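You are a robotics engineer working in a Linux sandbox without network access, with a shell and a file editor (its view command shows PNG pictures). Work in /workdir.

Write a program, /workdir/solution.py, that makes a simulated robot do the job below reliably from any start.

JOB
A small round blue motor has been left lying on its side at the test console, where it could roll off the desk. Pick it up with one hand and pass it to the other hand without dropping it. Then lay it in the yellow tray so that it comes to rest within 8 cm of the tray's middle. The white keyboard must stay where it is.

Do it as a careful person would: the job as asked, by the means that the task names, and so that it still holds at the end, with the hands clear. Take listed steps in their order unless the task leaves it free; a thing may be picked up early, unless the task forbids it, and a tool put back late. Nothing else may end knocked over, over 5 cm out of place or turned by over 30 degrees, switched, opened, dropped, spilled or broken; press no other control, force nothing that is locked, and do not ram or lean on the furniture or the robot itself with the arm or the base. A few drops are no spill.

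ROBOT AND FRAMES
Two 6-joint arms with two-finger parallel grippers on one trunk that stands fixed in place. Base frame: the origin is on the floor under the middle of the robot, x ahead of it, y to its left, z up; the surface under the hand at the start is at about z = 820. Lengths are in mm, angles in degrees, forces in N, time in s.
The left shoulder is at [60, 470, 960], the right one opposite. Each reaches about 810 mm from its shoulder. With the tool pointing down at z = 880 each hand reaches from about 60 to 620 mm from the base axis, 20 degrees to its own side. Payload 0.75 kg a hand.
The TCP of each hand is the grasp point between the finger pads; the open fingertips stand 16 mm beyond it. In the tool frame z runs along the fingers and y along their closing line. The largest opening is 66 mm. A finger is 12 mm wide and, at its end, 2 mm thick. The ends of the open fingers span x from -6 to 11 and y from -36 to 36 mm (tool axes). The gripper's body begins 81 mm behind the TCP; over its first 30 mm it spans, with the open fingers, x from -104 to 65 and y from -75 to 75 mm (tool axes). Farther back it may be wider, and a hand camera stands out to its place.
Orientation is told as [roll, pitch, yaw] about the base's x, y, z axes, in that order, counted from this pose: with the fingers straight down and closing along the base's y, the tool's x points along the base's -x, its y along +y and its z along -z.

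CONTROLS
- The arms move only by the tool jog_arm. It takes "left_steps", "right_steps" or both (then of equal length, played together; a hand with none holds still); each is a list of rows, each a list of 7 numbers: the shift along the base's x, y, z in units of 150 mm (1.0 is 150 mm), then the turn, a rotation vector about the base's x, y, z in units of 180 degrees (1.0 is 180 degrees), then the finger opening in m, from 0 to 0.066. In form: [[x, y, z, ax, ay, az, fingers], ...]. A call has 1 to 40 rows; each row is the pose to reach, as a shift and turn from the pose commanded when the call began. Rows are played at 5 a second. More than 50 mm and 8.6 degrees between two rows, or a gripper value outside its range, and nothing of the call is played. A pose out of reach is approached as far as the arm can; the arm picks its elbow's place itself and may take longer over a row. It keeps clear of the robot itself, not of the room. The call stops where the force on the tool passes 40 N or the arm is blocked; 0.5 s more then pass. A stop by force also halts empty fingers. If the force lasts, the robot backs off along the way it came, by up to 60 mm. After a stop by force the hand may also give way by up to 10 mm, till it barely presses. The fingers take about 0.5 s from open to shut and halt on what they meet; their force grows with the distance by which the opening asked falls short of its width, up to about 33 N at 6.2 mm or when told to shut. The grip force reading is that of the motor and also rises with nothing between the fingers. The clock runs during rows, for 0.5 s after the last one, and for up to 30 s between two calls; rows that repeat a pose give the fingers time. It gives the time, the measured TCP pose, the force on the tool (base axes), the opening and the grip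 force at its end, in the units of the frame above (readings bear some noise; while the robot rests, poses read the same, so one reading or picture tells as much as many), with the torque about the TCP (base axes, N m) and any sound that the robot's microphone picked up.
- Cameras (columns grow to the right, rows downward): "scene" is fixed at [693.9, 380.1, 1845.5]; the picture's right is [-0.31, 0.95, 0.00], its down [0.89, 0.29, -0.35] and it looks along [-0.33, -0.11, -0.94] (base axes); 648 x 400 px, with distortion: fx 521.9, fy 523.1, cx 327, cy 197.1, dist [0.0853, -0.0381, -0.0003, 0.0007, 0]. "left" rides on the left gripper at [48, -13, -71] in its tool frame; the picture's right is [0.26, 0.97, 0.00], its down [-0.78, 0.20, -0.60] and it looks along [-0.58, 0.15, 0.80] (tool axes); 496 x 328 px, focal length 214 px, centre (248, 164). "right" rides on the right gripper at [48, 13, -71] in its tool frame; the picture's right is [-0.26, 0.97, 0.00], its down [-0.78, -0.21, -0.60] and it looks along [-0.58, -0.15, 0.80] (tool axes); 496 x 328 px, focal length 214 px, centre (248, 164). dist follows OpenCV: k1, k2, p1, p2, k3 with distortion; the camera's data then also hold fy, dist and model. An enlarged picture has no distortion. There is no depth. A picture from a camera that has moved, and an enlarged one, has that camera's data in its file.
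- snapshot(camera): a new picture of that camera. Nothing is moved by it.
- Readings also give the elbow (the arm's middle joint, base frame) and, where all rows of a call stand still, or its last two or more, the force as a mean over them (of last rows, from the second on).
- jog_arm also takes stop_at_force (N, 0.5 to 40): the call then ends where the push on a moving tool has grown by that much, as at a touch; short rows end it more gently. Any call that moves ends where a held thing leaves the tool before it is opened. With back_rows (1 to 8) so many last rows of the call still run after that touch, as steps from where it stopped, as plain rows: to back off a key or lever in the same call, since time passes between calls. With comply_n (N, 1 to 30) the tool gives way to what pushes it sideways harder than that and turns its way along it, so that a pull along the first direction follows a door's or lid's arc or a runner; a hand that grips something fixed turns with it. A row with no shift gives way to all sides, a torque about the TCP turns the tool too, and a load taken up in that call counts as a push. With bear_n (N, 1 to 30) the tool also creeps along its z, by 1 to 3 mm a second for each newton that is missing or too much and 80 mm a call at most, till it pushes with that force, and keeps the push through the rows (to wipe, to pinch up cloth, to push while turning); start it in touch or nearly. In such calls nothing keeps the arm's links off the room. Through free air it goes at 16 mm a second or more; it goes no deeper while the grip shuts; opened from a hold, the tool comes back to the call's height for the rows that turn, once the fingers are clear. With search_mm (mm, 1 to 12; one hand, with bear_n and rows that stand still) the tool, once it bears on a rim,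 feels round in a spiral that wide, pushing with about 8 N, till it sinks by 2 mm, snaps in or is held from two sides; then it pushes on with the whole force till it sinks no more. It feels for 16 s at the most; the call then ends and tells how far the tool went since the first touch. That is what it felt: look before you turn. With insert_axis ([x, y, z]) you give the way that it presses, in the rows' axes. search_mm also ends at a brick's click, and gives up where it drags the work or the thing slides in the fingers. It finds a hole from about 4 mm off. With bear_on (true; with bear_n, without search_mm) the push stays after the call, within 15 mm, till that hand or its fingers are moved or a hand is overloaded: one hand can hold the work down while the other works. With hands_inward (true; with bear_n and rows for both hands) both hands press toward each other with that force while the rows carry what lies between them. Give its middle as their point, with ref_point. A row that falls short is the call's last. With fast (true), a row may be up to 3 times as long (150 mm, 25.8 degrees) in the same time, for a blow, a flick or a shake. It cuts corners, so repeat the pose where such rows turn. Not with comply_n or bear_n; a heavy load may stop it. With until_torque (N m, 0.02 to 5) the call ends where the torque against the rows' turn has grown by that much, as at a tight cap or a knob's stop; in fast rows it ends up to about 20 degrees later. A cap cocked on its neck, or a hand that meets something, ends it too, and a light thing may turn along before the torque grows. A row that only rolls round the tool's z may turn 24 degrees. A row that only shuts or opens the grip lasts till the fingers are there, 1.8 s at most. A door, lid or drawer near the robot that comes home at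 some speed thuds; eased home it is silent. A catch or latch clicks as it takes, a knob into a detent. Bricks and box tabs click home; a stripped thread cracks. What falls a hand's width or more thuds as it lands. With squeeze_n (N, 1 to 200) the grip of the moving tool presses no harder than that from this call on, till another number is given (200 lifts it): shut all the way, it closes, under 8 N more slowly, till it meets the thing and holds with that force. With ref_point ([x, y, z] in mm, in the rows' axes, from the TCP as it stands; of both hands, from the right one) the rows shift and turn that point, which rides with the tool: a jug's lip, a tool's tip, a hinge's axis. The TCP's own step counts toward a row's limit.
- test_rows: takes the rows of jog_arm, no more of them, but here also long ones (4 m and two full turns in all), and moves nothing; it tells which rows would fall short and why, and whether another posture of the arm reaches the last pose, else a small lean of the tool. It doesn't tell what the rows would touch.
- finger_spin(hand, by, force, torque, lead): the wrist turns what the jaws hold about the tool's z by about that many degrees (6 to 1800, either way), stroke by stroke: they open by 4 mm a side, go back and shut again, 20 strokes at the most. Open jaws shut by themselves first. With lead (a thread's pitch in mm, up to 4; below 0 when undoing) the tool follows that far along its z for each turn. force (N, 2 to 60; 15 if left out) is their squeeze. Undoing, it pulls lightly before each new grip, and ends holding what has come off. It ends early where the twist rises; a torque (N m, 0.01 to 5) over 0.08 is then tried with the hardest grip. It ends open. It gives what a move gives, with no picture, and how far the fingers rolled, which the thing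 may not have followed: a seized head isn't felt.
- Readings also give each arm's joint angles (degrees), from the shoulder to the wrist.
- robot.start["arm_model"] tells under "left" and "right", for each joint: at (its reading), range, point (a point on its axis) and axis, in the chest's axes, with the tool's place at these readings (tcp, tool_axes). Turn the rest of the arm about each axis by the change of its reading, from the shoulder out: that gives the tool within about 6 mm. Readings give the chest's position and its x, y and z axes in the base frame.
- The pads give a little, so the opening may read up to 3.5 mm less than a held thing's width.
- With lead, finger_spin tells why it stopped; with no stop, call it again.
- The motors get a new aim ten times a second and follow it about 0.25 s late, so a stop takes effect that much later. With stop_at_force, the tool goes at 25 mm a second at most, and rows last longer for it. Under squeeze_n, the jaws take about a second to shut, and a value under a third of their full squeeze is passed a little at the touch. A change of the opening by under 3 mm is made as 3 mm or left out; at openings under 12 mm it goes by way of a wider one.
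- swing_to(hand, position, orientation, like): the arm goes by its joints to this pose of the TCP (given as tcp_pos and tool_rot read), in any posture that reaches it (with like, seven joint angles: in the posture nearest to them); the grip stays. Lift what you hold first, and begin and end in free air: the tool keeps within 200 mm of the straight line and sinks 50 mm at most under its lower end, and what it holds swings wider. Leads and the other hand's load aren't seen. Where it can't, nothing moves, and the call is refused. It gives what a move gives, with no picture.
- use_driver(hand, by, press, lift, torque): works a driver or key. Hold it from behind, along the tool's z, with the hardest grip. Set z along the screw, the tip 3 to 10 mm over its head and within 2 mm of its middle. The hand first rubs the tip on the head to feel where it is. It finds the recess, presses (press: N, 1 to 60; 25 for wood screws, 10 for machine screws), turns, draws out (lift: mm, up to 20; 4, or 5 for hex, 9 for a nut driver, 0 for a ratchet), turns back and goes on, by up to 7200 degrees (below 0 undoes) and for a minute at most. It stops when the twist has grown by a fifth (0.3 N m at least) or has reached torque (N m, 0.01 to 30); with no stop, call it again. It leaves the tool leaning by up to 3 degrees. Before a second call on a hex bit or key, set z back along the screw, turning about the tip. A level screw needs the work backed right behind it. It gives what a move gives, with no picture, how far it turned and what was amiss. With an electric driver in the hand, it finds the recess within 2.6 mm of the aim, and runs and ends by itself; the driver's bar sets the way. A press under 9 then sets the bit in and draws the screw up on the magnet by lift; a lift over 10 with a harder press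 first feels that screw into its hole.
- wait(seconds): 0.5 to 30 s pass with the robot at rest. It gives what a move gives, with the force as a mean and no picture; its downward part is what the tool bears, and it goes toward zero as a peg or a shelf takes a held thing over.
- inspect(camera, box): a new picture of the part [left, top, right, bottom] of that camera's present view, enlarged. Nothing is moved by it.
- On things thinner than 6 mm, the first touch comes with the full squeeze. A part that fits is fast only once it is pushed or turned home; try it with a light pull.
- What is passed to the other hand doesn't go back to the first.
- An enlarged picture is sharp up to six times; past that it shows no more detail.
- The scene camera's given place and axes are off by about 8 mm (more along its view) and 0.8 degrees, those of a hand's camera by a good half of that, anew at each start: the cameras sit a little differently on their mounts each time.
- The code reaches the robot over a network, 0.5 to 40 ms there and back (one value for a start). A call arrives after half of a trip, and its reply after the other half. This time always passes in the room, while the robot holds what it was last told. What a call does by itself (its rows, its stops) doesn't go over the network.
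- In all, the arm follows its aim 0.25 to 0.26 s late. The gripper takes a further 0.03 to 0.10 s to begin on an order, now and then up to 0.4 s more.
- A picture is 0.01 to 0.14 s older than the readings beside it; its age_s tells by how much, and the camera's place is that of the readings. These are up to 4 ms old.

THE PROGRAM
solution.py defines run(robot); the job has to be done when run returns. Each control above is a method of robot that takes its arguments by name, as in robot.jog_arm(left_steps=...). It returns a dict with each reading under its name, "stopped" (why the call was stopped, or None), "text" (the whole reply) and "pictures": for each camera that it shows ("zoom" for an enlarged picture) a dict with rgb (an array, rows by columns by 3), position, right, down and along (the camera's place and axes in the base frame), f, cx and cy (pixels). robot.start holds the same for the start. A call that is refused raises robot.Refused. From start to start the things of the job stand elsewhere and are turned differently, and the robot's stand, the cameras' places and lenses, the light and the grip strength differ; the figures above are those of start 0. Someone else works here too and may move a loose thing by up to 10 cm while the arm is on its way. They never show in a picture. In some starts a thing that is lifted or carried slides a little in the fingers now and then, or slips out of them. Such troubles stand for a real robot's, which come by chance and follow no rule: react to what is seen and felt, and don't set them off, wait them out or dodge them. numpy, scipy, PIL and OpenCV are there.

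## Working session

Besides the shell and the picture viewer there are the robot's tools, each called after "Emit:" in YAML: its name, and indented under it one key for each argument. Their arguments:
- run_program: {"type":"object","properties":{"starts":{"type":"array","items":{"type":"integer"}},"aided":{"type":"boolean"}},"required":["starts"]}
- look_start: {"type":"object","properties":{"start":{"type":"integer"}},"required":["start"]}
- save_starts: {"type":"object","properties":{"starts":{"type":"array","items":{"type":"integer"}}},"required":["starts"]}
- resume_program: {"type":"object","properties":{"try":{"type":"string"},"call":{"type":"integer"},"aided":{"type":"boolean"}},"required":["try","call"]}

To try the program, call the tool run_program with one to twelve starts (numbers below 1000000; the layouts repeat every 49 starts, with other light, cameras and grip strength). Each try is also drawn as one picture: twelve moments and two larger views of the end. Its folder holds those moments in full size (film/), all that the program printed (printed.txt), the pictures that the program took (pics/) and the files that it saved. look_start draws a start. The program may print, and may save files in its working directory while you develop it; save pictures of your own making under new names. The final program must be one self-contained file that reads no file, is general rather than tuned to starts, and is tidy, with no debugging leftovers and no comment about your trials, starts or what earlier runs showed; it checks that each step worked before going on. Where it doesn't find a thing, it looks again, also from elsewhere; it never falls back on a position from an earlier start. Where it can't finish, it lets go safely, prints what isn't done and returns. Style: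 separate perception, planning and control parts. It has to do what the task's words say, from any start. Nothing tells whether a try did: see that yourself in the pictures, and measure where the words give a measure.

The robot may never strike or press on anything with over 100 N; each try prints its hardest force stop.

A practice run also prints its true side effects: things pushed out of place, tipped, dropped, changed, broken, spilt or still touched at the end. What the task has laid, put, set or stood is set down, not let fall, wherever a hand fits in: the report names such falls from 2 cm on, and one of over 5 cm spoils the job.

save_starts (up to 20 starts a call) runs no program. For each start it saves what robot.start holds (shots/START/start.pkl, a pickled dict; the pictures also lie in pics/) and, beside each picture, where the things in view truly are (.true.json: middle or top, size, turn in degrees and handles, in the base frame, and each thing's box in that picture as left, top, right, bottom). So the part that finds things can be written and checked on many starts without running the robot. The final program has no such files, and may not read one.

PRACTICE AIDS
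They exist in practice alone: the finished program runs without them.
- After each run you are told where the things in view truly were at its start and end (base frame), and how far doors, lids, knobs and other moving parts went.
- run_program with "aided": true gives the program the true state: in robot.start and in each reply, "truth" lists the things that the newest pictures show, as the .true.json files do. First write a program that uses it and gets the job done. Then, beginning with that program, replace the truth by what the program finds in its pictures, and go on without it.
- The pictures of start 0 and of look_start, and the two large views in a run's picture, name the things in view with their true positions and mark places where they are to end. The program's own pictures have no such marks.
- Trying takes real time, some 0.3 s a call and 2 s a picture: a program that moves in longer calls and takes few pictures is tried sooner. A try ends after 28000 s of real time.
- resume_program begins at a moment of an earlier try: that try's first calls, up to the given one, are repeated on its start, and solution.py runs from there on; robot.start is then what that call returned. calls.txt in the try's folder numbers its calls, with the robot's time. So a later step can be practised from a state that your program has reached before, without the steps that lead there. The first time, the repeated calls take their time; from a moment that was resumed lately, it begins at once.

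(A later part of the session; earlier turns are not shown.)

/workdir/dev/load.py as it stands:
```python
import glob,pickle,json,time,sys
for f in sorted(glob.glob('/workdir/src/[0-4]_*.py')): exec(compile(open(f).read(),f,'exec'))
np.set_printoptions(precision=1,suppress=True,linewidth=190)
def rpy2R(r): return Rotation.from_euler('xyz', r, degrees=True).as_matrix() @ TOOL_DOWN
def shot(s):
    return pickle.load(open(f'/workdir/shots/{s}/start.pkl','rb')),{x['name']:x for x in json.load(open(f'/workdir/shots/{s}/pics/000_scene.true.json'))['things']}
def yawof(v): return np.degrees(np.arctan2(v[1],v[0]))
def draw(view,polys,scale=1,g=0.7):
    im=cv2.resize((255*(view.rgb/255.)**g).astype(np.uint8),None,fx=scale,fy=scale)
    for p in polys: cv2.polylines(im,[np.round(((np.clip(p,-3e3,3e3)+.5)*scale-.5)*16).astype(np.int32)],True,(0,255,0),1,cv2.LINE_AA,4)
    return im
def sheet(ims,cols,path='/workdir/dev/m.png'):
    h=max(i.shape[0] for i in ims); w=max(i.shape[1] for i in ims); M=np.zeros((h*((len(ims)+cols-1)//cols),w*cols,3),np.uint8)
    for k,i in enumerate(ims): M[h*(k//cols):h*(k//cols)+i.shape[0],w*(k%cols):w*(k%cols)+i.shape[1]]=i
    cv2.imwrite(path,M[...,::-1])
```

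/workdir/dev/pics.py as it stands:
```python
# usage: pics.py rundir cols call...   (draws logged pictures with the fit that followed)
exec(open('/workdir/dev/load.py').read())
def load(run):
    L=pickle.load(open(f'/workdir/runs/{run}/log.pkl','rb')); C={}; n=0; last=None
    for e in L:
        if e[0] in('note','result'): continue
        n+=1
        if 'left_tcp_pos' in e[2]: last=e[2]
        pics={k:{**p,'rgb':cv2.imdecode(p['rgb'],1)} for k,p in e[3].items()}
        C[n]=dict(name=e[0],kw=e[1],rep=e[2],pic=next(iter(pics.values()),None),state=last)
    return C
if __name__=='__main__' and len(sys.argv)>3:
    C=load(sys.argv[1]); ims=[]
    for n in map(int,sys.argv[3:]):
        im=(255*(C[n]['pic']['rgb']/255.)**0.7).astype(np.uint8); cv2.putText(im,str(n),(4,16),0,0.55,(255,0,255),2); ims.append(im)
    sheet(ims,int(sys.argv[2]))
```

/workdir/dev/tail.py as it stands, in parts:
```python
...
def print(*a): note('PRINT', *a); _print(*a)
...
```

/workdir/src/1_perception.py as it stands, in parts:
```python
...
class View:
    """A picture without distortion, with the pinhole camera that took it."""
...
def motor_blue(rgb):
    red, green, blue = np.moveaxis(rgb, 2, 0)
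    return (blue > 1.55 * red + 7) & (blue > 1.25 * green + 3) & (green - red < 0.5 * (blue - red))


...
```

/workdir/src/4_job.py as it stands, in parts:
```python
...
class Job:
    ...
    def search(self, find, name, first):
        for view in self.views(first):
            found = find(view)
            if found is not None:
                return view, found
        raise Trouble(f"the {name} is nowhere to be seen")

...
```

Emit:
run_program:
  starts: [37,10]
  aided: true

```text
start 37: the program ran to its end; ended at 311 s after 101 calls; force stops 0; side effects: none; picture: runs/013_start37/film.png
truly, at the start (base frame, mm): small motor middle [600.0, 284.0, 863.0], turned -90.0 degrees; hold tray middle [501.0, 80.0, 840.0], turned -172.0 degrees; keyboard middle [621.0, 430.0, 833.0], turned -94.0 degrees; blue pliers handle middle [462.0, -227.0, 828.0], turned to 0.0 degrees (shut 0.0, open 16.0); crimping pliers middle [484.0, -203.0, 828.0], turned 82.0 degrees; enter key middle [599.0, 373.0, 841.0], slid to -0.0 (shut 0.0, open 4.0)
truly, at the end (base frame, mm): small motor middle [600.0, 284.0, 863.0], turned -90.0 degrees; hold tray middle [501.0, 80.0, 840.0], turned -172.0 degrees; keyboard middle [621.0, 430.0, 833.0], turned -94.0 degrees; crimping pliers middle [485.0, -204.0, 828.0], turned 83.0 degrees; signal lead middle [722.0, -221.0, 851.0]; blue pliers handle middle [459.0, -227.0, 828.0], turned to 2.4 degrees (shut 0.0, open 16.0); enter key middle [599.0, 373.0, 841.0], slid to -0.0 (shut 0.0, open 4.0)
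truly, parts that move: blue pliers handle turns from 0 (shut) to 16 (open) degrees: 0 at the start, 0 to 2.4 on the way, 2.4 at the end; enter key slides from 0 (shut) to 4 (open) mm: -0 at the start, -0 to -0 on the way, -0 at the end
out 40 stop None q [48.3,25.9] F5 tau [0.2,-1.6,-0.4,0.1,0.5,0.]
out 14 stop None q [48.4,25.8] F9 tau [0.4,-0.3,0.8,0.,1.3,-0.]
out 7 stop None q [49.2,25.8] F12 tau [0.1,1.,2.2,-0.,2.5,-0.]
elbow up 20 stop None q [40.2,27.3] F8 tau [-0.1,4.5,2.6,-0.,0.4,0.]
both down 20 stop None q [48.3,28.5] F6 tau [-0.1,-3.3,-2.2,-0.1,-0.7,-0.]
both up 20 stop None q [40.,29.6] F9 tau [0.3,3.2,0.8,0.1,-1.2,-0.]
elbow down 20 stop None q [39.,49.2] F8 tau [-0.5,-3.6,-3.,-0.1,-1.1,0.]
elbow up 6 stop None q [39.5,28.] F7 tau [-0.5,2.,0.2,-0.2,-1.2,0.]
both down 6 stop None q [48.7,27.7] F8 tau [-0.1,-3.8,-2.8,-0.,-1.3,0.]
both up 6 stop None q [40.5,28.8] F8 tau [0.5,4.4,2.7,0.2,0.6,0.]
elbow down 6 stop None q [38.7,49.9] F8 tau [-0.,-3.6,-3.1,0.,-1.2,0.]
sh down 10 stop None q [46.4,45.3] F6 tau [0.5,-2.,-0.4,0.1,0.7,0.]
sh up 10 stop None q [38.8,45.9] F8 tau [0.,4.,1.5,-0.,-0.5,-0.]
in 20 stop None q [29.1,64.7] F25 tau [-0.7,-1.,-5.8,-0.1,-4.1,0.]
sh down 10 stop None q [46.8,37.8] F9 tau [-0.1,-1.4,0.6,-0.,1.5,-0.]
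sh up 10 stop None q [39.2,38.3] F9 tau [-0.7,5.,3.1,-0.2,0.7,0.]
in 20 stop None q [28.9,58.1] F26 tau [-0.3,-1.5,-6.1,-0.1,-4.5,0.]
sh down 10 stop None q [47.2,30.8] F5 tau [0.1,-3.,-1.9,0.,-0.4,-0.]
sh up 10 stop None q [38.6,33.2] F7 tau [0.,3.4,1.3,0.,-0.6,0.]
in 20 stop None q [29.,51.8] F29 tau [-0.2,-1.8,-6.5,-0.1,-5.1,0.]
lean 0 [470.,-71.1,837.3] [0.2,-0.2,-0.4]
lean 55 [602.2,-88.5,848.3] [0.,-55.7,0.6]
lean 70 [599.4,-88.9,856.2] [1.4,-70.3,-1.]
lean 85 [600.8,-88.8,885.1] [6.,-85.9,-5.9]

start 10: the program ran to its end; ended at 316 s after 100 calls; force stops 0; side effects: none; picture: runs/013_start10/film.png
truly, at the start (base frame, mm): small motor middle [638.0, 284.0, 863.0], turned -90.0 degrees; hold tray middle [552.0, 58.0, 840.0], turned 13.0 degrees; keyboard middle [659.0, 430.0, 833.0], turned -94.0 degrees; blue pliers handle middle [500.0, -227.0, 828.0], turned to 0.0 degrees (shut 0.0, open 16.0); crimping pliers middle [522.0, -203.0, 828.0], turned 82.0 degrees; mouse middle [499.0, 720.0, 836.0], turned -90.0 degrees
truly, at the end (base frame, mm): small motor middle [638.0, 284.0, 863.0], turned -90.0 degrees; hold tray middle [555.0, 61.0, 840.0], turned 13.0 degrees; keyboard middle [659.0, 430.0, 833.0], turned -94.0 degrees; crimping pliers middle [516.0, -204.0, 828.0], turned 75.0 degrees; blue pliers handle middle [490.0, -225.0, 828.0], turned to 0.0 degrees (shut 0.0, open 16.0); signal lead middle [821.0, -221.0, 851.0]; mouse middle [499.0, 720.0, 836.0], turned -90.0 degrees
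truly, parts that move: blue pliers handle turns from 0 (shut) to 16 (open) degrees: 0 at the start, 0 to 0.8 on the way, 0 at the end
out 40 stop None q [48.6,25.7] F32 tau [-0.4,3.1,5.5,-0.1,5.6,-0.]
out 14 stop None q [48.8,25.2] F32 tau [-0.1,3.5,5.8,-0.,5.7,0.]
out 7 stop None q [49.6,24.1] F4 tau [-0.1,-1.8,-1.2,-0.,-0.4,-0.]
elbow up 20 stop None q [39.9,27.3] F10 tau [-0.1,4.4,3.4,-0.1,1.6,-0.]
both down 20 stop None q [48.8,28.2] F21 tau [-0.1,0.8,3.3,-0.1,3.9,-0.]
both up 20 stop None q [41.,28.7] F9 tau [-0.3,5.1,2.8,-0.1,0.2,0.]
elbow down 20 stop None q [41.2,49.5] F29 tau [-0.3,-1.8,-6.2,-0.2,-4.8,-0.]
elbow up 6 stop None q [39.6,29.5] F8 tau [-0.6,4.7,2.5,-0.1,0.2,-0.]
both down 6 stop None q [49.2,27.5] F31 tau [-0.2,3.8,6.3,-0.,6.2,-0.]
both up 6 stop None q [40.2,29.9] F8 tau [0.1,4.5,2.5,0.,0.2,-0.]
elbow down 6 stop None q [40.7,49.] F23 tau [-0.2,-2.2,-5.3,-0.1,-3.9,-0.]
sh down 10 stop None q [46.7,45.3] F29 tau [0.6,2.8,6.6,0.1,5.4,0.]
sh up 10 stop None q [39.4,45.2] F18 tau [-0.1,1.7,-2.3,-0.,-3.3,-0.]
in 20 stop None q [29.5,64.6] F28 tau [0.4,-0.5,-6.2,-0.,-4.6,-0.]
sh down 10 stop None q [46.9,37.3] F5 tau [-0.9,-1.9,-0.4,-0.3,0.7,-0.]
sh up 10 stop None q [39.8,37.6] F20 tau [-0.,1.1,-2.7,-0.,-3.8,-0.]
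in 20 stop None q [29.2,58.1] F29 tau [0.5,-1.2,-6.6,0.1,-5.,0.]
sh down 10 stop None q [47.1,31.3] F25 tau [0.1,2.4,4.9,0.,4.9,0.]
sh up 10 stop None q [39.6,31.8] F31 tau [0.3,-1.1,-5.2,0.1,-6.1,-0.]
in 20 stop None q [29.3,51.9] F31 tau [0.,-1.9,-6.9,-0.,-5.6,-0.]
lean 0 [472.3,-67.2,875.] [1.2,-0.9,0.4]
lean 55 [600.2,-90.,843.1] [-1.,-55.3,1.1]
lean 70 [600.8,-87.,863.6] [1.5,-70.9,-1.3]
lean 85 [600.,-84.1,884.9] [18.6,-86.8,-17.9]
```

```bash
cd /workdir && ls runs/013_start37/pics runs/013_start10/pics | head -60; python3 - <<'EOF'
import cv2,glob,numpy as np
ims=[]
for r in ('013_start37','013_start10'):
    for f in sorted(glob.glob(f'/workdir/runs/{r}/pics/*scene.png'))[-4:]:
        im=cv2.imread(f); ims.append((255*(im/255.)**.6).astype(np.uint8))
M=np.vstack([np.hstack(ims[1:4]),np.hstack(ims[5:8])]); cv2.imwrite('/workdir/dev/m.png',M)
EOF
```

```text
runs/013_start10/pics:
000_left.json
000_left.png
000_right.json
000_right.png
000_scene.json
000_scene.png
083_scene.json
083_scene.png
102_scene.json
102_scene.png
113_scene.json
113_scene.png
126_scene.json
126_scene.png

runs/013_start37/pics:
000_left.json
000_left.png
000_right.json
000_right.png
000_scene.json
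000_scene.png
090_scene.json
090_scene.png
106_scene.json
106_scene.png
117_scene.json
117_scene.png
126_scene.json
126_scene.png
```

View /workdir/dev/m.png

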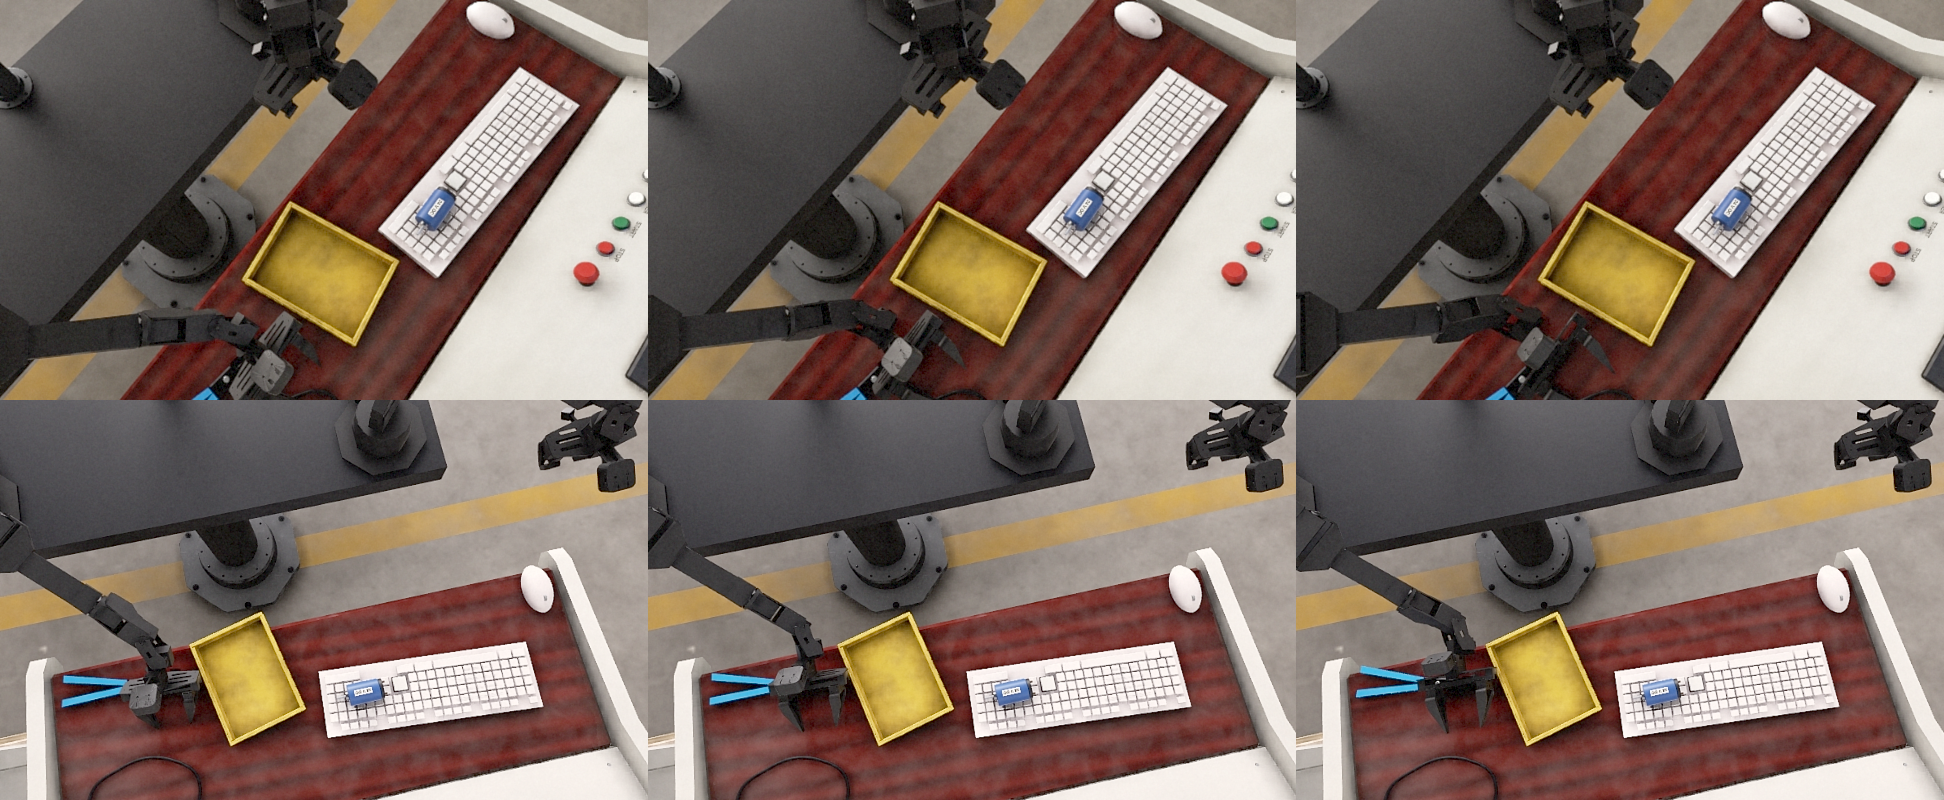

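```bash
cd /workdir && sed -n '1,/^LAY_DOWN/p' runs/012_start2/notes.txt | grep -v 'plan_lay\|camera_shift' | cut -c1-150; python3 - <<'EOF'
import sys; sys.argv=sys.argv[:1]
exec(open('/workdir/dev/pics.py').read())
C=load('012_start2')
for n in (30,31,33,34,74): print(n,C[n]['rep']['text'][:900],'\n')
EOF
```

```text
CLEAR_HANDS
  #1 t2.6 l n9 [329.3,711.2,1039.7] [-1.3,1.8,-0.1] F[1.3,1.4,0.7] w65.9 g0.0 el91.6 
     err [-0.4,-0.1,-0.3] dq [ 0.01 -0.02  0.08 -0.07  0.01 -0.09] bias [-0.    0.03] band [1.14 0.43] v 30.0
SURVEY
  #2 pic s scene small [549.,234.,863.] y-90.0 t3 hold  [571.,-11.,840.] y-16.0 t0
  find_tray -> B([573.9,13.4,820.] yaw-16.3 up[0.,0.])
  find_keyboard -> B([573.2,402.2,820.] yaw86.1 up[0.,0.])
  find_lying_motor -> M([550.2,265.6,856.4] yaw-91.6 tilt-0.0)
PICK_UP M([551.1,265.5,863.] yaw-91.6 tilt-0.0)
  plan_pick -> (G(e1 a20 s0 d0.5 w65 sp18.0) 0.56)
  plan_pick -> None
 travel left P([551.9,294.3,964.3] z[-0.1,-3.5,-9.4]) DB([573.9,13.4,820.] yaw-16.3 up[0.,0.]) 12
  #3 t10.3 l n30 [552.8,295.3,963.8] [-0.4,20.5,88.4] F[-2.,-0.1,-2.1] w65.9 g0.0 el65.5 
     err [0.9,1.,-0.5] dq [-0.19 -0.16  0.42  0.22 -0.6  -0.32] bias [-0.13  0.39] band [1.16 0.43] v 30.0
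  #4 pic s left small [549.,234.,863.] y-90.0 t3 hold  [571.,-11.,840.] y-16.0 t0
  find_motor_near -> M([547.9,247.5,859.3] yaw-91.7 tilt-1.2)
  plan_pick -> (G(e1 a20 s-0 d0.7 w65 sp18.0) 0.39)
CLOSE_IN left G(e1 a20 s-0 d0.7 w65 sp18.0) M([547.9,247.5,859.3] yaw-91.7 tilt-1.2) 45.00
  #5 t14.4 l n15 [547.3,285.3,899.1] [-0.1,18.8,88.] F[-5.2,0.2,-2.5] w65.9 g0.0 el73.0 
     err [-1.7,0.7,-1.7] dq [ 0.04 -0.25  0.72 -0.17 -0.43 -0.36] bias [-0.33  0.94] band [1.18 0.31] v 10.0
  #6 pic s left small [549.,234.,863.] y-90.0 t3 hold  [571.,-11.,840.] y-16.0 t0
  find_motor_near -> M([545.8,243.,858.9] yaw-91.9 tilt-1.3)
  #7 t15.5 l n1 [547.2,285.3,899.4] [-0.1,18.8,88.] F[-4.8,0.6,-2.7] w65.9 g0.0 el72.9 
CLOSE_IN left G(e1 a20 s-0 d0.7 w65 sp18.0) M([545.8,243.,858.9] yaw-91.9 tilt-1.3) 0
  #8 t18.4 l n11 [547.4,264.9,858.3] [0.3,19.,88.5] F[-2.,-0.2,-1.5] w65.9 g0.1 el74.0 
     err [0.9,-0.4,0.5] dq [-0.03  0.27 -0.56  0.08  0.46  0.37] bias [-0.2   0.68] band [1.16 0.38] v 10.0
  #9 pic s left small [549.,234.,863.] y-90.0 t3 hold  [571.,-11.,840.] y-16.0 t0
  find_motor_near -> M([545.5,239.8,859.3] yaw-92.1 tilt-1.7)
 grasp left M([545.5,239.8,859.3] yaw-92.1 tilt-1.7)
  #10 t19.4 l n1 [548.1,264.8,858.3] [0.1,18.9,88.4] F[-6.1,2.3,-2.2] w48.8 g0.1 el74.0 
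  #11 t20.6 l n1 [547.8,264.9,858.4] [0.2,18.9,88.5] F[-5.4,1.,0.2] w42.9 g8.6 el73.9 
  #12 t21.5 l n1 [547.9,264.9,858.2] [0.2,19.2,88.5] F[16.5,-2.9,3.5] w42.5 g20.5 el74.1 
  #13 t24.8 l n14 [547.8,266.2,915.4] [0.8,18.7,88.8] F[-6.,2.5,-8.1] w42.9 g20.9 el68.6 
     err [-0.1,1.3,-4.8] dq [-0.01  0.57 -0.16 -0.39  0.2   0.26] bias [0.14 0.6 ] band [1.36 0.33] v 10.0
PASS_OVER left right
  #14 pic s left small [549.,235.,920.] y-91.0 t3 hold  [571.,-11.,840.] y-16.0 t0
  find_motor_near -> M([546.3,240.4,916.7] yaw-92.6 tilt-2.9)
  held M([24.9,0.8,7.] yaw1.2 tilt21.6) drift [-5.6,-25.7,-3.7]
  plan_taker_grasp -> G(e-1 a38 s0 d0.0 w66 sp18.0)
  plan_pass -> (P([572.5,11.9,920.] z[1.8,-7.7,-6.1]) G(e-1 a38 s90 d0.0 w66 sp18.0))
 travel left P([572.5,11.9,920.] z[1.8,-7.7,-6.1]) DB([573.9,13.4,820.] yaw-16.3 up[0.,0.]) 10
  #15 t30.6 l n22 [571.8,10.5,919.9] [-51.2,14.6,24.] F[14.8,-8.7,-4.6] w42.9 g20.3 el49.8 
     err [-0.7,-1.4,-0.1] dq [ 0.06  0.3  -0.57 -0.02  0.47 -0.38] bias [0.32 0.24] band [1.34 0.32] v 30.0
  #16 pic s left small [555.,-4.,930.] y-138.0 t55 hold  [571.,-11.,840.] y-16.0 t0
  find_motor_near -> M([551.6,-4.,921.4] yaw-139.4 tilt-1.4)
  held M([23.9,0.5,6.8] yaw1.8 tilt22.9) drift [-5.6,-25.7,-3.7]
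 travel right P([527.3,-94.,980.3] z[1.4,8.,-5.8]) DB([573.9,13.4,820.] yaw-16.3 up[0.,0.]) 12
  #17 t36.0 r n24 [527.5,-94.4,975.6] [48.,-28.7,13.4] F[4.8,3.3,-2.1] w65.9 g0.0 el77.5 
     err [0.2,-0.4,-4.7] dq [ 0.01  0.39  0.   -0.32 -0.05  0.01] bias [0.28 0.  ] band [1.1  0.42] v 30.0
  #18 pic s right small [555.,-4.,929.] y-138.0 t54 hold  [571.,-11.,840.] y-16.0 t0
  find_motor_near -> M([561.,-5.8,941.4] yaw-135.1 tilt5.6)
CLOSE_IN right G(e-1 a38 s90 d0.0 w66 sp18.0) M([561.,-5.8,941.4] yaw-135.1 tilt5.6) 55.00
  #19 t45.0 r n40 [550.2,-57.4,980.7] [45.1,-22.5,19.1] F[-24.4,-12.7,-3.9] w65.9 g0.0 el49.9 
  #20 t45.8 r n1 [550.1,-56.7,981.1] [45.2,-22.8,19.2] F[10.8,5.,2.1] w65.9 g0.0 el50.0 
     err [-0.5,1.4,1.5] dq [ 0.18  0.09 -0.53 -0.34  0.22 -0.02] bias [ 0.35 -0.43] band [1.09 0.35] v 10.0
  #21 pic s right small [554.,-4.,930.] y-138.0 t54 hold  [571.,-11.,840.] y-16.0 t0
  find_motor_near -> M([558.7,-9.1,943.3] yaw-136.4 tilt6.0)
  #22 pic s left small [554.,-4.,930.] y-138.0 t54 hold  [571.,-11.,840.] y-16.0 t0
  find_motor_near -> M([551.4,-4.3,921.8] yaw-139.0 tilt-2.0)
  held M([23.9,0.2,6.9] yaw1.8 tilt23.5) drift [-5.6,-25.7,-3.7]
  plan_take -> G(e-1 a38 s90 d0.0 w66 sp13)
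CLOSE_IN right G(e-1 a38 s90 d0.0 w66 sp13) M([558.7,-9.1,943.3] yaw-136.4 tilt6.0) 0
  #23 t50.0 r n15 [553.9,-17.3,947.1] [45.2,-22.,17.1] F[11.7,6.8,1.5] w65.9 g0.0 el42.5 
     err [0.9,-1.3,1.7] dq [-0.12 -0.2   0.03 -0.16  0.04  0.5 ] bias [ 0.24 -0.41] band [1.1  0.36] v 10.0
  #24 pic s right small [554.,-4.,930.] y-138.0 t54 hold  [571.,-11.,840.] y-16.0 t0
  find_motor_near -> M([562.4,-6.5,937.3] yaw-136.4 tilt5.5)
  #25 t52.2 r n7 [557.3,-12.7,940.5] [45.5,-22.8,17.3] F[-0.4,-0.4,-0.2] w65.9 g0.0 el40.7 
     err [0.6,0.6,1.2] dq [ 0.04  0.01 -0.17 -0.03 -0.15  0.15] bias [ 0.25 -0.47] band [1.1  0.34] v 10.0
  #26 pic s right small [554.,-4.,930.] y-138.0 t54 hold  [571.,-11.,840.] y-16.0 t0
  find_motor_near -> M([563.,-6.7,937.4] yaw-136.5 tilt4.7)
 grasp right M([563.,-6.7,937.4] yaw-136.5 tilt4.7)
  #27 t53.3 r n1 [557.7,-12.7,942.1] [45.4,-22.8,17.3] F[-0.2,0.,-0.6] w48.8 g0.0 el40.3 
  #28 t54.4 r n1 [558.5,-13.9,941.3] [45.4,-23.,17.3] F[17.4,9.3,4.] w43.7 g10.3 el40.5 
  #29 t55.3 r n1 [558.5,-13.8,941.3] [45.4,-23.,17.2] F[0.1,-1.9,0.8] w43.3 g20.6 el40.5 
 release left
  #30 t56.5 l n1 [571.8,11.1,920.3] [-51.5,14.7,23.9] F[16.2,-9.6,-1.] w42.9 g8.8 el50.3 
  #31 t57.8 l n1 [571.4,10.6,921.] [-51.5,14.8,23.9] F[-4.1,3.2,-4.] w47.0 g0.1 el50.2 
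  #32 t58.7 l n1 [571.6,10.5,922.] [-51.6,14.8,23.9] F[-5.2,3.8,-3.4] w54.0 g0.0 el50.1 
  #33 t62.4 l n16 [554.3,80.8,978.9] [-51.9,15.,23.7] F[-8.7,4.2,-3.2] w54.0 g0.1 el67.7 
     err [-1.8,0.,2.9] dq [-0.02 -0.44  0.4   0.44  0.14 -0.22] bias [0.01 0.49] band [1.3  0.29] v 20.0
LAY_DOWN right
30 time: 56.5
left_tcp_pos: [571.8, 11.1, 920.3]
left_tool_rot: [-51.5, 14.7, 23.9]
left_ft_force: [16.2, -9.6, -1.0]
left_mean force: [13.61, -7.97, -2.38]
left_torque: [0.27, 0.08, -0.25]
left_gripper_width: 42.9
left_grasp_force: 8.8
left_joint angles: [32.5, 51.3, 0.0, 50.3, 49.8, 47.7, 38.8]
left_elbow: [289.2, 324.0, 1101.1]
right_tcp_pos: [558.3, -13.7, 940.8]
right_tool_rot: [45.1, -23.0, 17.4]
right_ft_force: [-0.5, -1.4, -0.3]
right_mean force: [-0.62, -1.27, -0.05]
right_torque: [0.07, 0.04, 0.02]
right_gripper_width: 43.3
right_grasp_force: 20.9
right_joint angles: [32.0, 53.4, 0.0, 40.5, 44.9, 60.8, -8.9]
right_elbow: [294.0, -324.1, 1091.0]
left joints allow a turn about the tool's z of: [210.0, -130.0]
chest position: [0.2, -0.0, 959.9]
chest axes: [[1.0, 0.0, -0.0001], [0.0, 1.0, 0.0], [0.0001, 0.0, 1.0]] 

31 time: 57.8
left_tcp_pos: [571.4, 10.6, 921.0]
left_tool_rot: [-51.5, 14.8, 23.9]
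left_ft_force: [-4.1, 3.2, -4.0]
left_mean force: [-0.74, 0.56, -4.12]
left_torque: [-0.01, -0.17, 0.17]
left_gripper_width: 47.0
left_grasp_force: 0.1
left_joint angles: [32.5, 51.3, 0.0, 50.2, 49.9, 47.8, 38.9]
left_elbow: [289.2, 324.0, 1101.1]
right_tcp_pos: [558.3, -14.2, 940.5]
right_tool_rot: [45.0, -22.9, 17.4]
right_ft_force: [-0.4, -1.5, -0.3]
right_mean force: [-0.53, -1.07, -0.18]
right_torque: [0.12, 0.08, -0.02]
right_gripper_width: 43.3
right_grasp_force: 20.3
right_joint angles: [32.0, 53.4, 0.0, 40.5, 44.8, 60.8, -8.8]
right_elbow: [294.0, -324.1, 1091.0]
left joints allow a turn about the tool's z of: [210.0, -130.0]
chest position: [0.2, -0.0, 959.9]
chest axes: [[1.0, 0.0, -0.0001], [0.0, 1.0, 0.0], [0.0001, 0.0, 1.0]] 

33 time: 62.4
left_tcp_pos: [554.3, 80.8, 978.9]
left_tool_rot: [-51.9, 15.0, 23.7]
left_ft_force: [-8.7, 4.2, -3.2]
left_torque: [-0.12, -0.16, 0.26]
left_gripper_width: 54.0
left_grasp_force: 0.1
left_joint angles: [26.8, 35.9, 0.0, 67.7, 53.6, 50.9, 31.9]
left_elbow: [260.0, 369.0, 1168.0]
right_tcp_pos: [557.9, -13.5, 939.5]
right_tool_rot: [45.0, -22.8, 17.4]
right_ft_force: [-1.7, -1.7, -0.2]
right_torque: [0.12, 0.09, 0.01]
right_gripper_width: 43.3
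right_grasp_force: 21.3
right_joint angles: [32.0, 53.5, 0.0, 40.6, 44.8, 60.8, -8.8]
right_elbow: [294.1, -323.1, 1090.9]
left joints allow a turn about the tool's z of: [200.0, -140.0]
chest position: [0.2, -0.0, 959.9]
chest axes: [[1.0, 0.0, -0.0001], [0.0, 1.0, 0.0], [0.0001, 0.0, 1.0]] 

34 time: 67.9
left_tcp_pos: [329.3, 400.3, 1063.4]
left_tool_rot: [-0.2, -0.5, 0.8]
left_ft_force: [-3.0, -0.3, -1.3]
left_torque: [0.1, -0.02, 0.03]
left_gripper_width: 54.0
left_grasp_force: 0.0
left_joint angles: [14.5, -15.6, 0.0, 106.0, 0.1, 89.1, 15.2]
left_elbow: [37.0, 476.1, 1265.1]
right_tcp_pos: [557.4, -13.5, 938.4]
right_tool_rot: [44.9, -22.7, 17.5]
right_ft_force: [-2.5, -2.3, 0.4]
right_torque: [0.08, 0.09, -0.01]
right_gripper_width: 43.3
right_grasp_force: 20.2
right_joint angles: [32.1, 53.5, 0.0, 40.6, 44.8, 60.8, -8.8]
right_elbow: [294.1, -323.1, 1090.9]
left joints allow a turn about the tool's z of: [190.0, -160.0]
chest position: [0.1, -0.0, 959.9]
chest axes: [[1.0, 0.0, -0.0001], [0.0, 1.0, 0.0], [0.0001, 0.0, 1.0]] 

74 time: 106.0
left_tcp_pos: [329.9, 401.2, 1062.9]
left_tool_rot: [-0.3, -0.7, 0.0]
left_ft_force: [-1.3, -1.8, -1.1]
left_torque: [0.02, -0.31, 0.07]
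left_gripper_width: 54.0
left_grasp_force: 0.2
left_joint angles: [14.2, -15.7, 0.0, 106.1, 0.1, 88.9, 14.2]
left_elbow: [36.9, 476.0, 1265.0]
right_tcp_pos: [572.1, -28.8, 864.3]
right_tool_rot: [-4.7, -32.2, 34.7]
right_ft_force: [-3.0, -4.2, 0.1]
right_torque: [0.1, 0.08, 0.01]
right_gripper_width: 43.3
right_grasp_force: 19.8
right_joint angles: [43.5, 54.1, 0.0, 46.4, -12.4, 48.9, 15.7]
right_elbow: [262.1, -279.1, 1088.0]
right joints allow a turn about the tool's z of: [160.0, -190.0]
chest position: [0.2, -0.0, 959.9]
chest axes: [[1.0, 0.0, -0.0001], [0.0, 1.0, 0.0], [0.0001, 0.0, 1.0]]
stops so far: 2, the hardest at 40 N
stopped in row 6 (right hand): the force on the tool passed its limit at 40 N (the readings are from after the  
```

```bash
cd /workdir && cat > dev/zerr.py <<'EOF'
import re,sys,glob,numpy as np
num=lambda s:np.array([float(x) for x in s.split(',')])
for f in sorted(sum((glob.glob(f'/workdir/runs/{p}*/notes.txt') for p in sys.argv[1:]),[])):
    L=open(f).read().split('\n'); stage=''; out={}; dz=None
    for a,b,c in zip(L,L[1:],L[2:]):
        if a[:4] in('PICK','PASS','LAY_'): stage=a[:3]
        m=re.match(r'\s+#\d+ pic \w (left|right) small \[(.*?)\] y(\S+)',a)
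        if m:
            k=re.search(r'find_motor_near -> M\(\[(.*?)\] yaw(\S+) tilt(\S+)\)',b+c)
            if k:
                y=np.radians(float(m[3])); tr=num(m[2])-9*np.array([np.cos(y),np.sin(y),0])
                out[stage+m[1][0]]=(num(k[1])-tr,(float(k[2])-float(m[3])+180)%360-180,float(k[3]))
        m=re.search(r'lined .* drift \[(.*?)\]',a)
        if m and dz is None: dz=num(m[1])[2]
    print(f.split('/')[-2],*(f"{k} {v[0].round().astype(int)} y{v[1]:.0f} t{v[2]:.0f} |" for k,v in out.items()),'dz',dz)
EOF
python3 dev/zerr.py 011 012
```

```text
011_start0 PICl [-1 -1  1] y-0 t0 | PASl [-2 -1  1] y1 t-0 | PASr [-5 -1 -2] y2 t2 | LAYr [-1 -6  0] y-0 t3 | dz -2.3
012_start1 PICl [1 0 4] y1 t2 | PASl [0 3 7] y2 t-1 | PASr [-6  1  0] y-5 t-0 | LAYr [-7  4  6] y-4 t-6 | dz -2.4
012_start10 PICl [-2 -1  2] y-3 t1 | PASl [-3  2  1] y-1 t-1 | PASr [-9  4 -2] y5 t3 | LAYr [-8  5  6] y1 t-7 | dz -0.6
012_start2 PICl [-4 -3 -4] y-2 t-2 | PASl [-9 -6 -8] y-1 t-2 | PASr [ 2 -9  7] y2 t5 | LAYr [  4 -15  -6] y-3 t4 | dz 11.3
012_start33 PICl [2 4 6] y0 t2 | PASl [-3 12 21] y2 t-0 | PASr [-4 -5  4] y4 t1 | LAYr [-7  3  6] y-2 t0 | dz -12.2
012_start4 PICl [0 0 3] y-1 t2 | PASl [0 3 3] y4 t-2 | PASr [ 3 -6  3] y-4 t2 | LAYr [-1 -3  1] y-3 t-0 | dz 3.5
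012_start5 PICl [-1  0  0] y-2 t1 | PASl [-3  1 -2] y-0 t-0 | PASr [ 0 -4 -2] y4 t5 | LAYr [ 1 -7 -4] y0 t2 | dz -0.0
```

```bash
cd /workdir && grep -A2 'travel left P(\[330' runs/012_start2/notes.txt | grep err | cut -c1-100; grep -A2 'travel right' runs/012_start10/notes.txt | grep err | head -2;  python3 - <<'EOF'
import sys; sys.argv=sys.argv[:1]
exec(open('/workdir/dev/pics.py').read())
C=load('012_start2')
for n in (74,): print(n,C[n]['rep']['text'][780:],'\n', list(C[n]['rep']))
EOF
sed -n '/^PASS_OVER/,/^LAY_DOWN/p' runs/012_start33/notes.txt | grep -v 'plan_lay\|camera_shift' | cut -c1-130
```

```text
     err [-0.7,0.3,3.4] dq [-0.07 -0.5  -0.19  0.06  0.15  0.73] bias [-0.35  0.35] band [1.29 0.29]
     err [2.6,-1.4,-4.] dq [ 0.12  1.16 -0.32  0.03  0.08  0.12] bias [0.15 0.22] band [1.15 0.29] v
     err [0.,1.2,3.] dq [-0.25 -0.54 -0.07  0.02 -0.12 -0.26] bias [0.  0.2] band [1.11 0.29] v 30.0
     err [0.4,1.2,0.5] dq [-0.4  -0.02 -0.08  0.19  0.05 -0.3 ] bias [-0.    0.18] band [1.11 0.3 ] 
     err [0.8,1.6,-2.1] dq [-0.4   0.48 -0.04  0.05  0.17 -0.1 ] bias [0.09 0.17] band [1.07 0.29] v
     err [0.,1.9,-2.8] dq [-0.52  0.16  0.39  0.2  -0.18 -0.12] bias [0.12 0.24] band [1.09 0.33] v 
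     err [0.2,-0.6,-2.2] dq [ 0.01  0.15 -0.11 -0.63  0.08 -0.06] bias [0.1  0.07] band [1.12 0.46] v 30.0
     err [-1.3,1.2,-2.4] dq [ 0.19  0.15  0.15 -0.2  -0.25  0.43] bias [ 0.42 -0.02] band [1.37 0.26] v 30.0
74  at 40 N
stopped in row 6 (right hand): the force on the tool passed its limit at 40 N (the readings are from after the stop); the commanded pose is now the measured one 
 ['stopped', 'text', 'time', 'left_tcp_pos', 'left_tool_rot', 'left_ft_force', 'left_torque', 'left_gripper_width', 'left_grasp_force', 'left_joint angles', 'left_elbow', 'right_tcp_pos', 'right_tool_rot', 'right_ft_force', 'right_torque', 'right_gripper_width', 'right_grasp_force', 'right_joint angles', 'right_elbow', "right joints allow a turn about the tool's z of", 'chest position', 'chest axes', 'stops so far', 'stopped in row 6 (right hand)', 'truth']
PASS_OVER left right
  #15 pic s left small [691.,187.,923.] y-90.0 t3 hold  [534.,-22.,840.] y-1.0 t0
  find_motor_near -> M([691.1,200.,929.9] yaw-89.1 tilt1.5)
  held M([15.5,0.9,15.3] yaw-0.7 tilt34.4) drift [6.5,10.,5.6]
  plan_taker_grasp -> G(e-1 a30 s0 d2.0 w66 sp18.0)
  plan_pass -> (P([541.2,-1.,937.3] z[-0.3,-9.,-4.3]) G(e-1 a30 s90 d2.0 w66 sp18.0))
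 travel left P([541.2,-1.,937.3] z[-0.3,-9.,-4.3]) DB([527.6,-31.7,820.] yaw-0.7 up[0.,0.]) 10
  #16 t35.4 l n20 [539.6,-0.6,934.6] [-63.1,16.5,5.7] F[-13.4,7.9,-5.7] w42.8 g24.8 el50.3 
     err [-1.6,0.4,-2.7] dq [ 0.    0.29 -0.32 -0.61  0.64  0.28] bias [0.58 0.52] band [1.47 0.49] v 30.0
  #17 pic s left small [512.,-27.,924.] y-145.0 t33 hold  [534.,-22.,840.] y-1.0 t0
  find_motor_near -> None
  held M([15.5,0.9,15.3] yaw-0.7 tilt34.4) drift [6.5,10.,5.6]
 travel right P([515.7,-112.5,976.] z[-0.3,8.9,-4.5]) DB([527.6,-31.7,820.] yaw-0.7 up[0.,0.]) 12
  #18 t40.9 r n23 [516.4,-112.6,974.6] [61.7,-15.1,10.2] F[0.6,0.7,0.] w66.0 g0.0 el77.1 
     err [0.7,-0.1,-1.4] dq [ 0.05  0.18 -0.4  -0.75 -0.03  0.49] bias [ 0.11 -0.3 ] band [1.12 0.41] v 30.0
  #19 pic s right small [513.,-27.,927.] y-145.0 t34 hold  [534.,-22.,840.] y-1.0 t0
  find_motor_near -> M([520.1,-28.3,932.3] yaw-145.2 tilt-0.2)
CLOSE_IN right G(e-1 a30 s90 d2.0 w66 sp18.0) M([520.1,-28.3,932.3] yaw-145.2 tilt-0.2) 55.00
  #20 t44.0 r n10 [508.3,-85.7,954.1] [62.1,-15.,8.7] F[-9.5,-3.8,-2.7] w66.0 g0.1 el79.0 
     err [-0.7,-0.8,-2.3] dq [-0.03  0.08  0.15 -0.26  0.07  0.03] bias [ 0.17 -0.19] band [1.11 0.38] v 10.0
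  #21 pic s right small [514.,-27.,928.] y-145.0 t34 hold  [534.,-22.,840.] y-1.0 t0
  find_motor_near -> M([519.8,-27.5,931.2] yaw-145.3 tilt0.1)
  #22 pic s left small [514.,-27.,928.] y-145.0 t34 hold  [534.,-22.,840.] y-1.0 t0
  find_motor_near -> M([518.2,-9.6,948.8] yaw-143.5 tilt-0.1)
  held M([25.3,-5.8,4.1] yaw-1.2 tilt34.6) drift [6.5,10.,5.6]
  plan_take -> G(e-1 a30 s90 d2.0 w66 sp20)
CLOSE_IN right G(e-1 a30 s90 d2.0 w66 sp20) M([519.8,-27.5,931.2] yaw-145.3 tilt0.1) 0
  #23 t47.9 r n13 [506.3,-34.7,932.6] [62.4,-15.,8.3] F[-1.7,0.4,-0.7] w66.0 g0.1 el72.9 
     err [-0.1,1.3,1.8] dq [ 0.12 -0.08 -0.1   0.15 -0.09  0.06] bias [ 0.13 -0.24] band [1.12 0.35] v 10.0
  #24 pic s right small [514.,-27.,928.] y-145.0 t34 hold  [534.,-22.,840.] y-1.0 t0
  find_motor_near -> M([517.3,-26.6,931.8] yaw-141.0 tilt1.4)
 grasp right M([517.3,-26.6,931.8] yaw-141.0 tilt1.4)
  #25 t49.1 r n1 [506.4,-34.7,932.8] [62.4,-15.,8.3] F[-2.4,-1.,-2.1] w49.0 g0.1 el72.9 
  #26 t50.1 r n1 [507.,-35.8,931.8] [62.2,-15.1,8.4] F[-6.,-3.9,-0.5] w43.8 g10.1 el72.8 
  #27 t50.8 r n1 [507.1,-35.8,931.9] [62.2,-15.1,8.4] F[-5.9,-4.,-0.1] w43.5 g25.2 el72.8 
 release left
  #28 t52.1 l n1 [541.3,-1.7,940.] [-63.9,15.9,5.6] F[22.8,-12.6,-2.6] w43.0 g8.2 el49.9 
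  #29 t53.3 l n1 [541.3,-1.6,940.3] [-63.9,15.9,5.6] F[4.4,-3.4,-4.2] w47.1 g0.0 el49.9 
  #30 t54.3 l n1 [541.4,-1.6,940.6] [-63.9,15.9,5.6] F[6.5,-5.,-4.6] w54.1 g0.1 el49.9 
  #31 t57.6 l n14 [543.7,79.4,987.7] [-64.6,15.3,5.3] F[0.5,2.,-1.] w54.1 g0.1 el63.7 
     err [-0.6,-0.5,9.] dq [ 0.01 -0.73 -0.07  0.32  0.15 -0.12] bias [0.04 0.48] band [1.41 0.49] v 20.0
LAY_DOWN right
```

```bash
cd /workdir && cat > dev/vm.py <<'EOF'
# usage: vm.py run:call ...  -> picture and blue mask
import sys; A=sys.argv[1:]; sys.argv=sys.argv[:1]
exec(open('/workdir/dev/pics.py').read())
ims=[]; cache={}
for a in A:
    r,n=a.split(':'); C=cache.setdefault(r,None) or load(r); cache[r]=C
    v=View(C[int(n)]['pic'],np.zeros(3)); im=draw(v,[]); m=motor_blue(v.rgb)
    cv2.drawContours(im,cv2.findContours(m.astype(np.uint8),cv2.RETR_LIST,cv2.CHAIN_APPROX_NONE)[0],-1,(0,255,0),1)
    cv2.putText(im,a,(4,16),0,0.5,(255,0,255),1); ims.append(im)
sheet(ims,3)
EOF
python3 dev/vm.py 012_start33:15 012_start33:17 012_start33:22 012_start2:41 012_start2:39 012_start2:26
```

```text
(no output)
```

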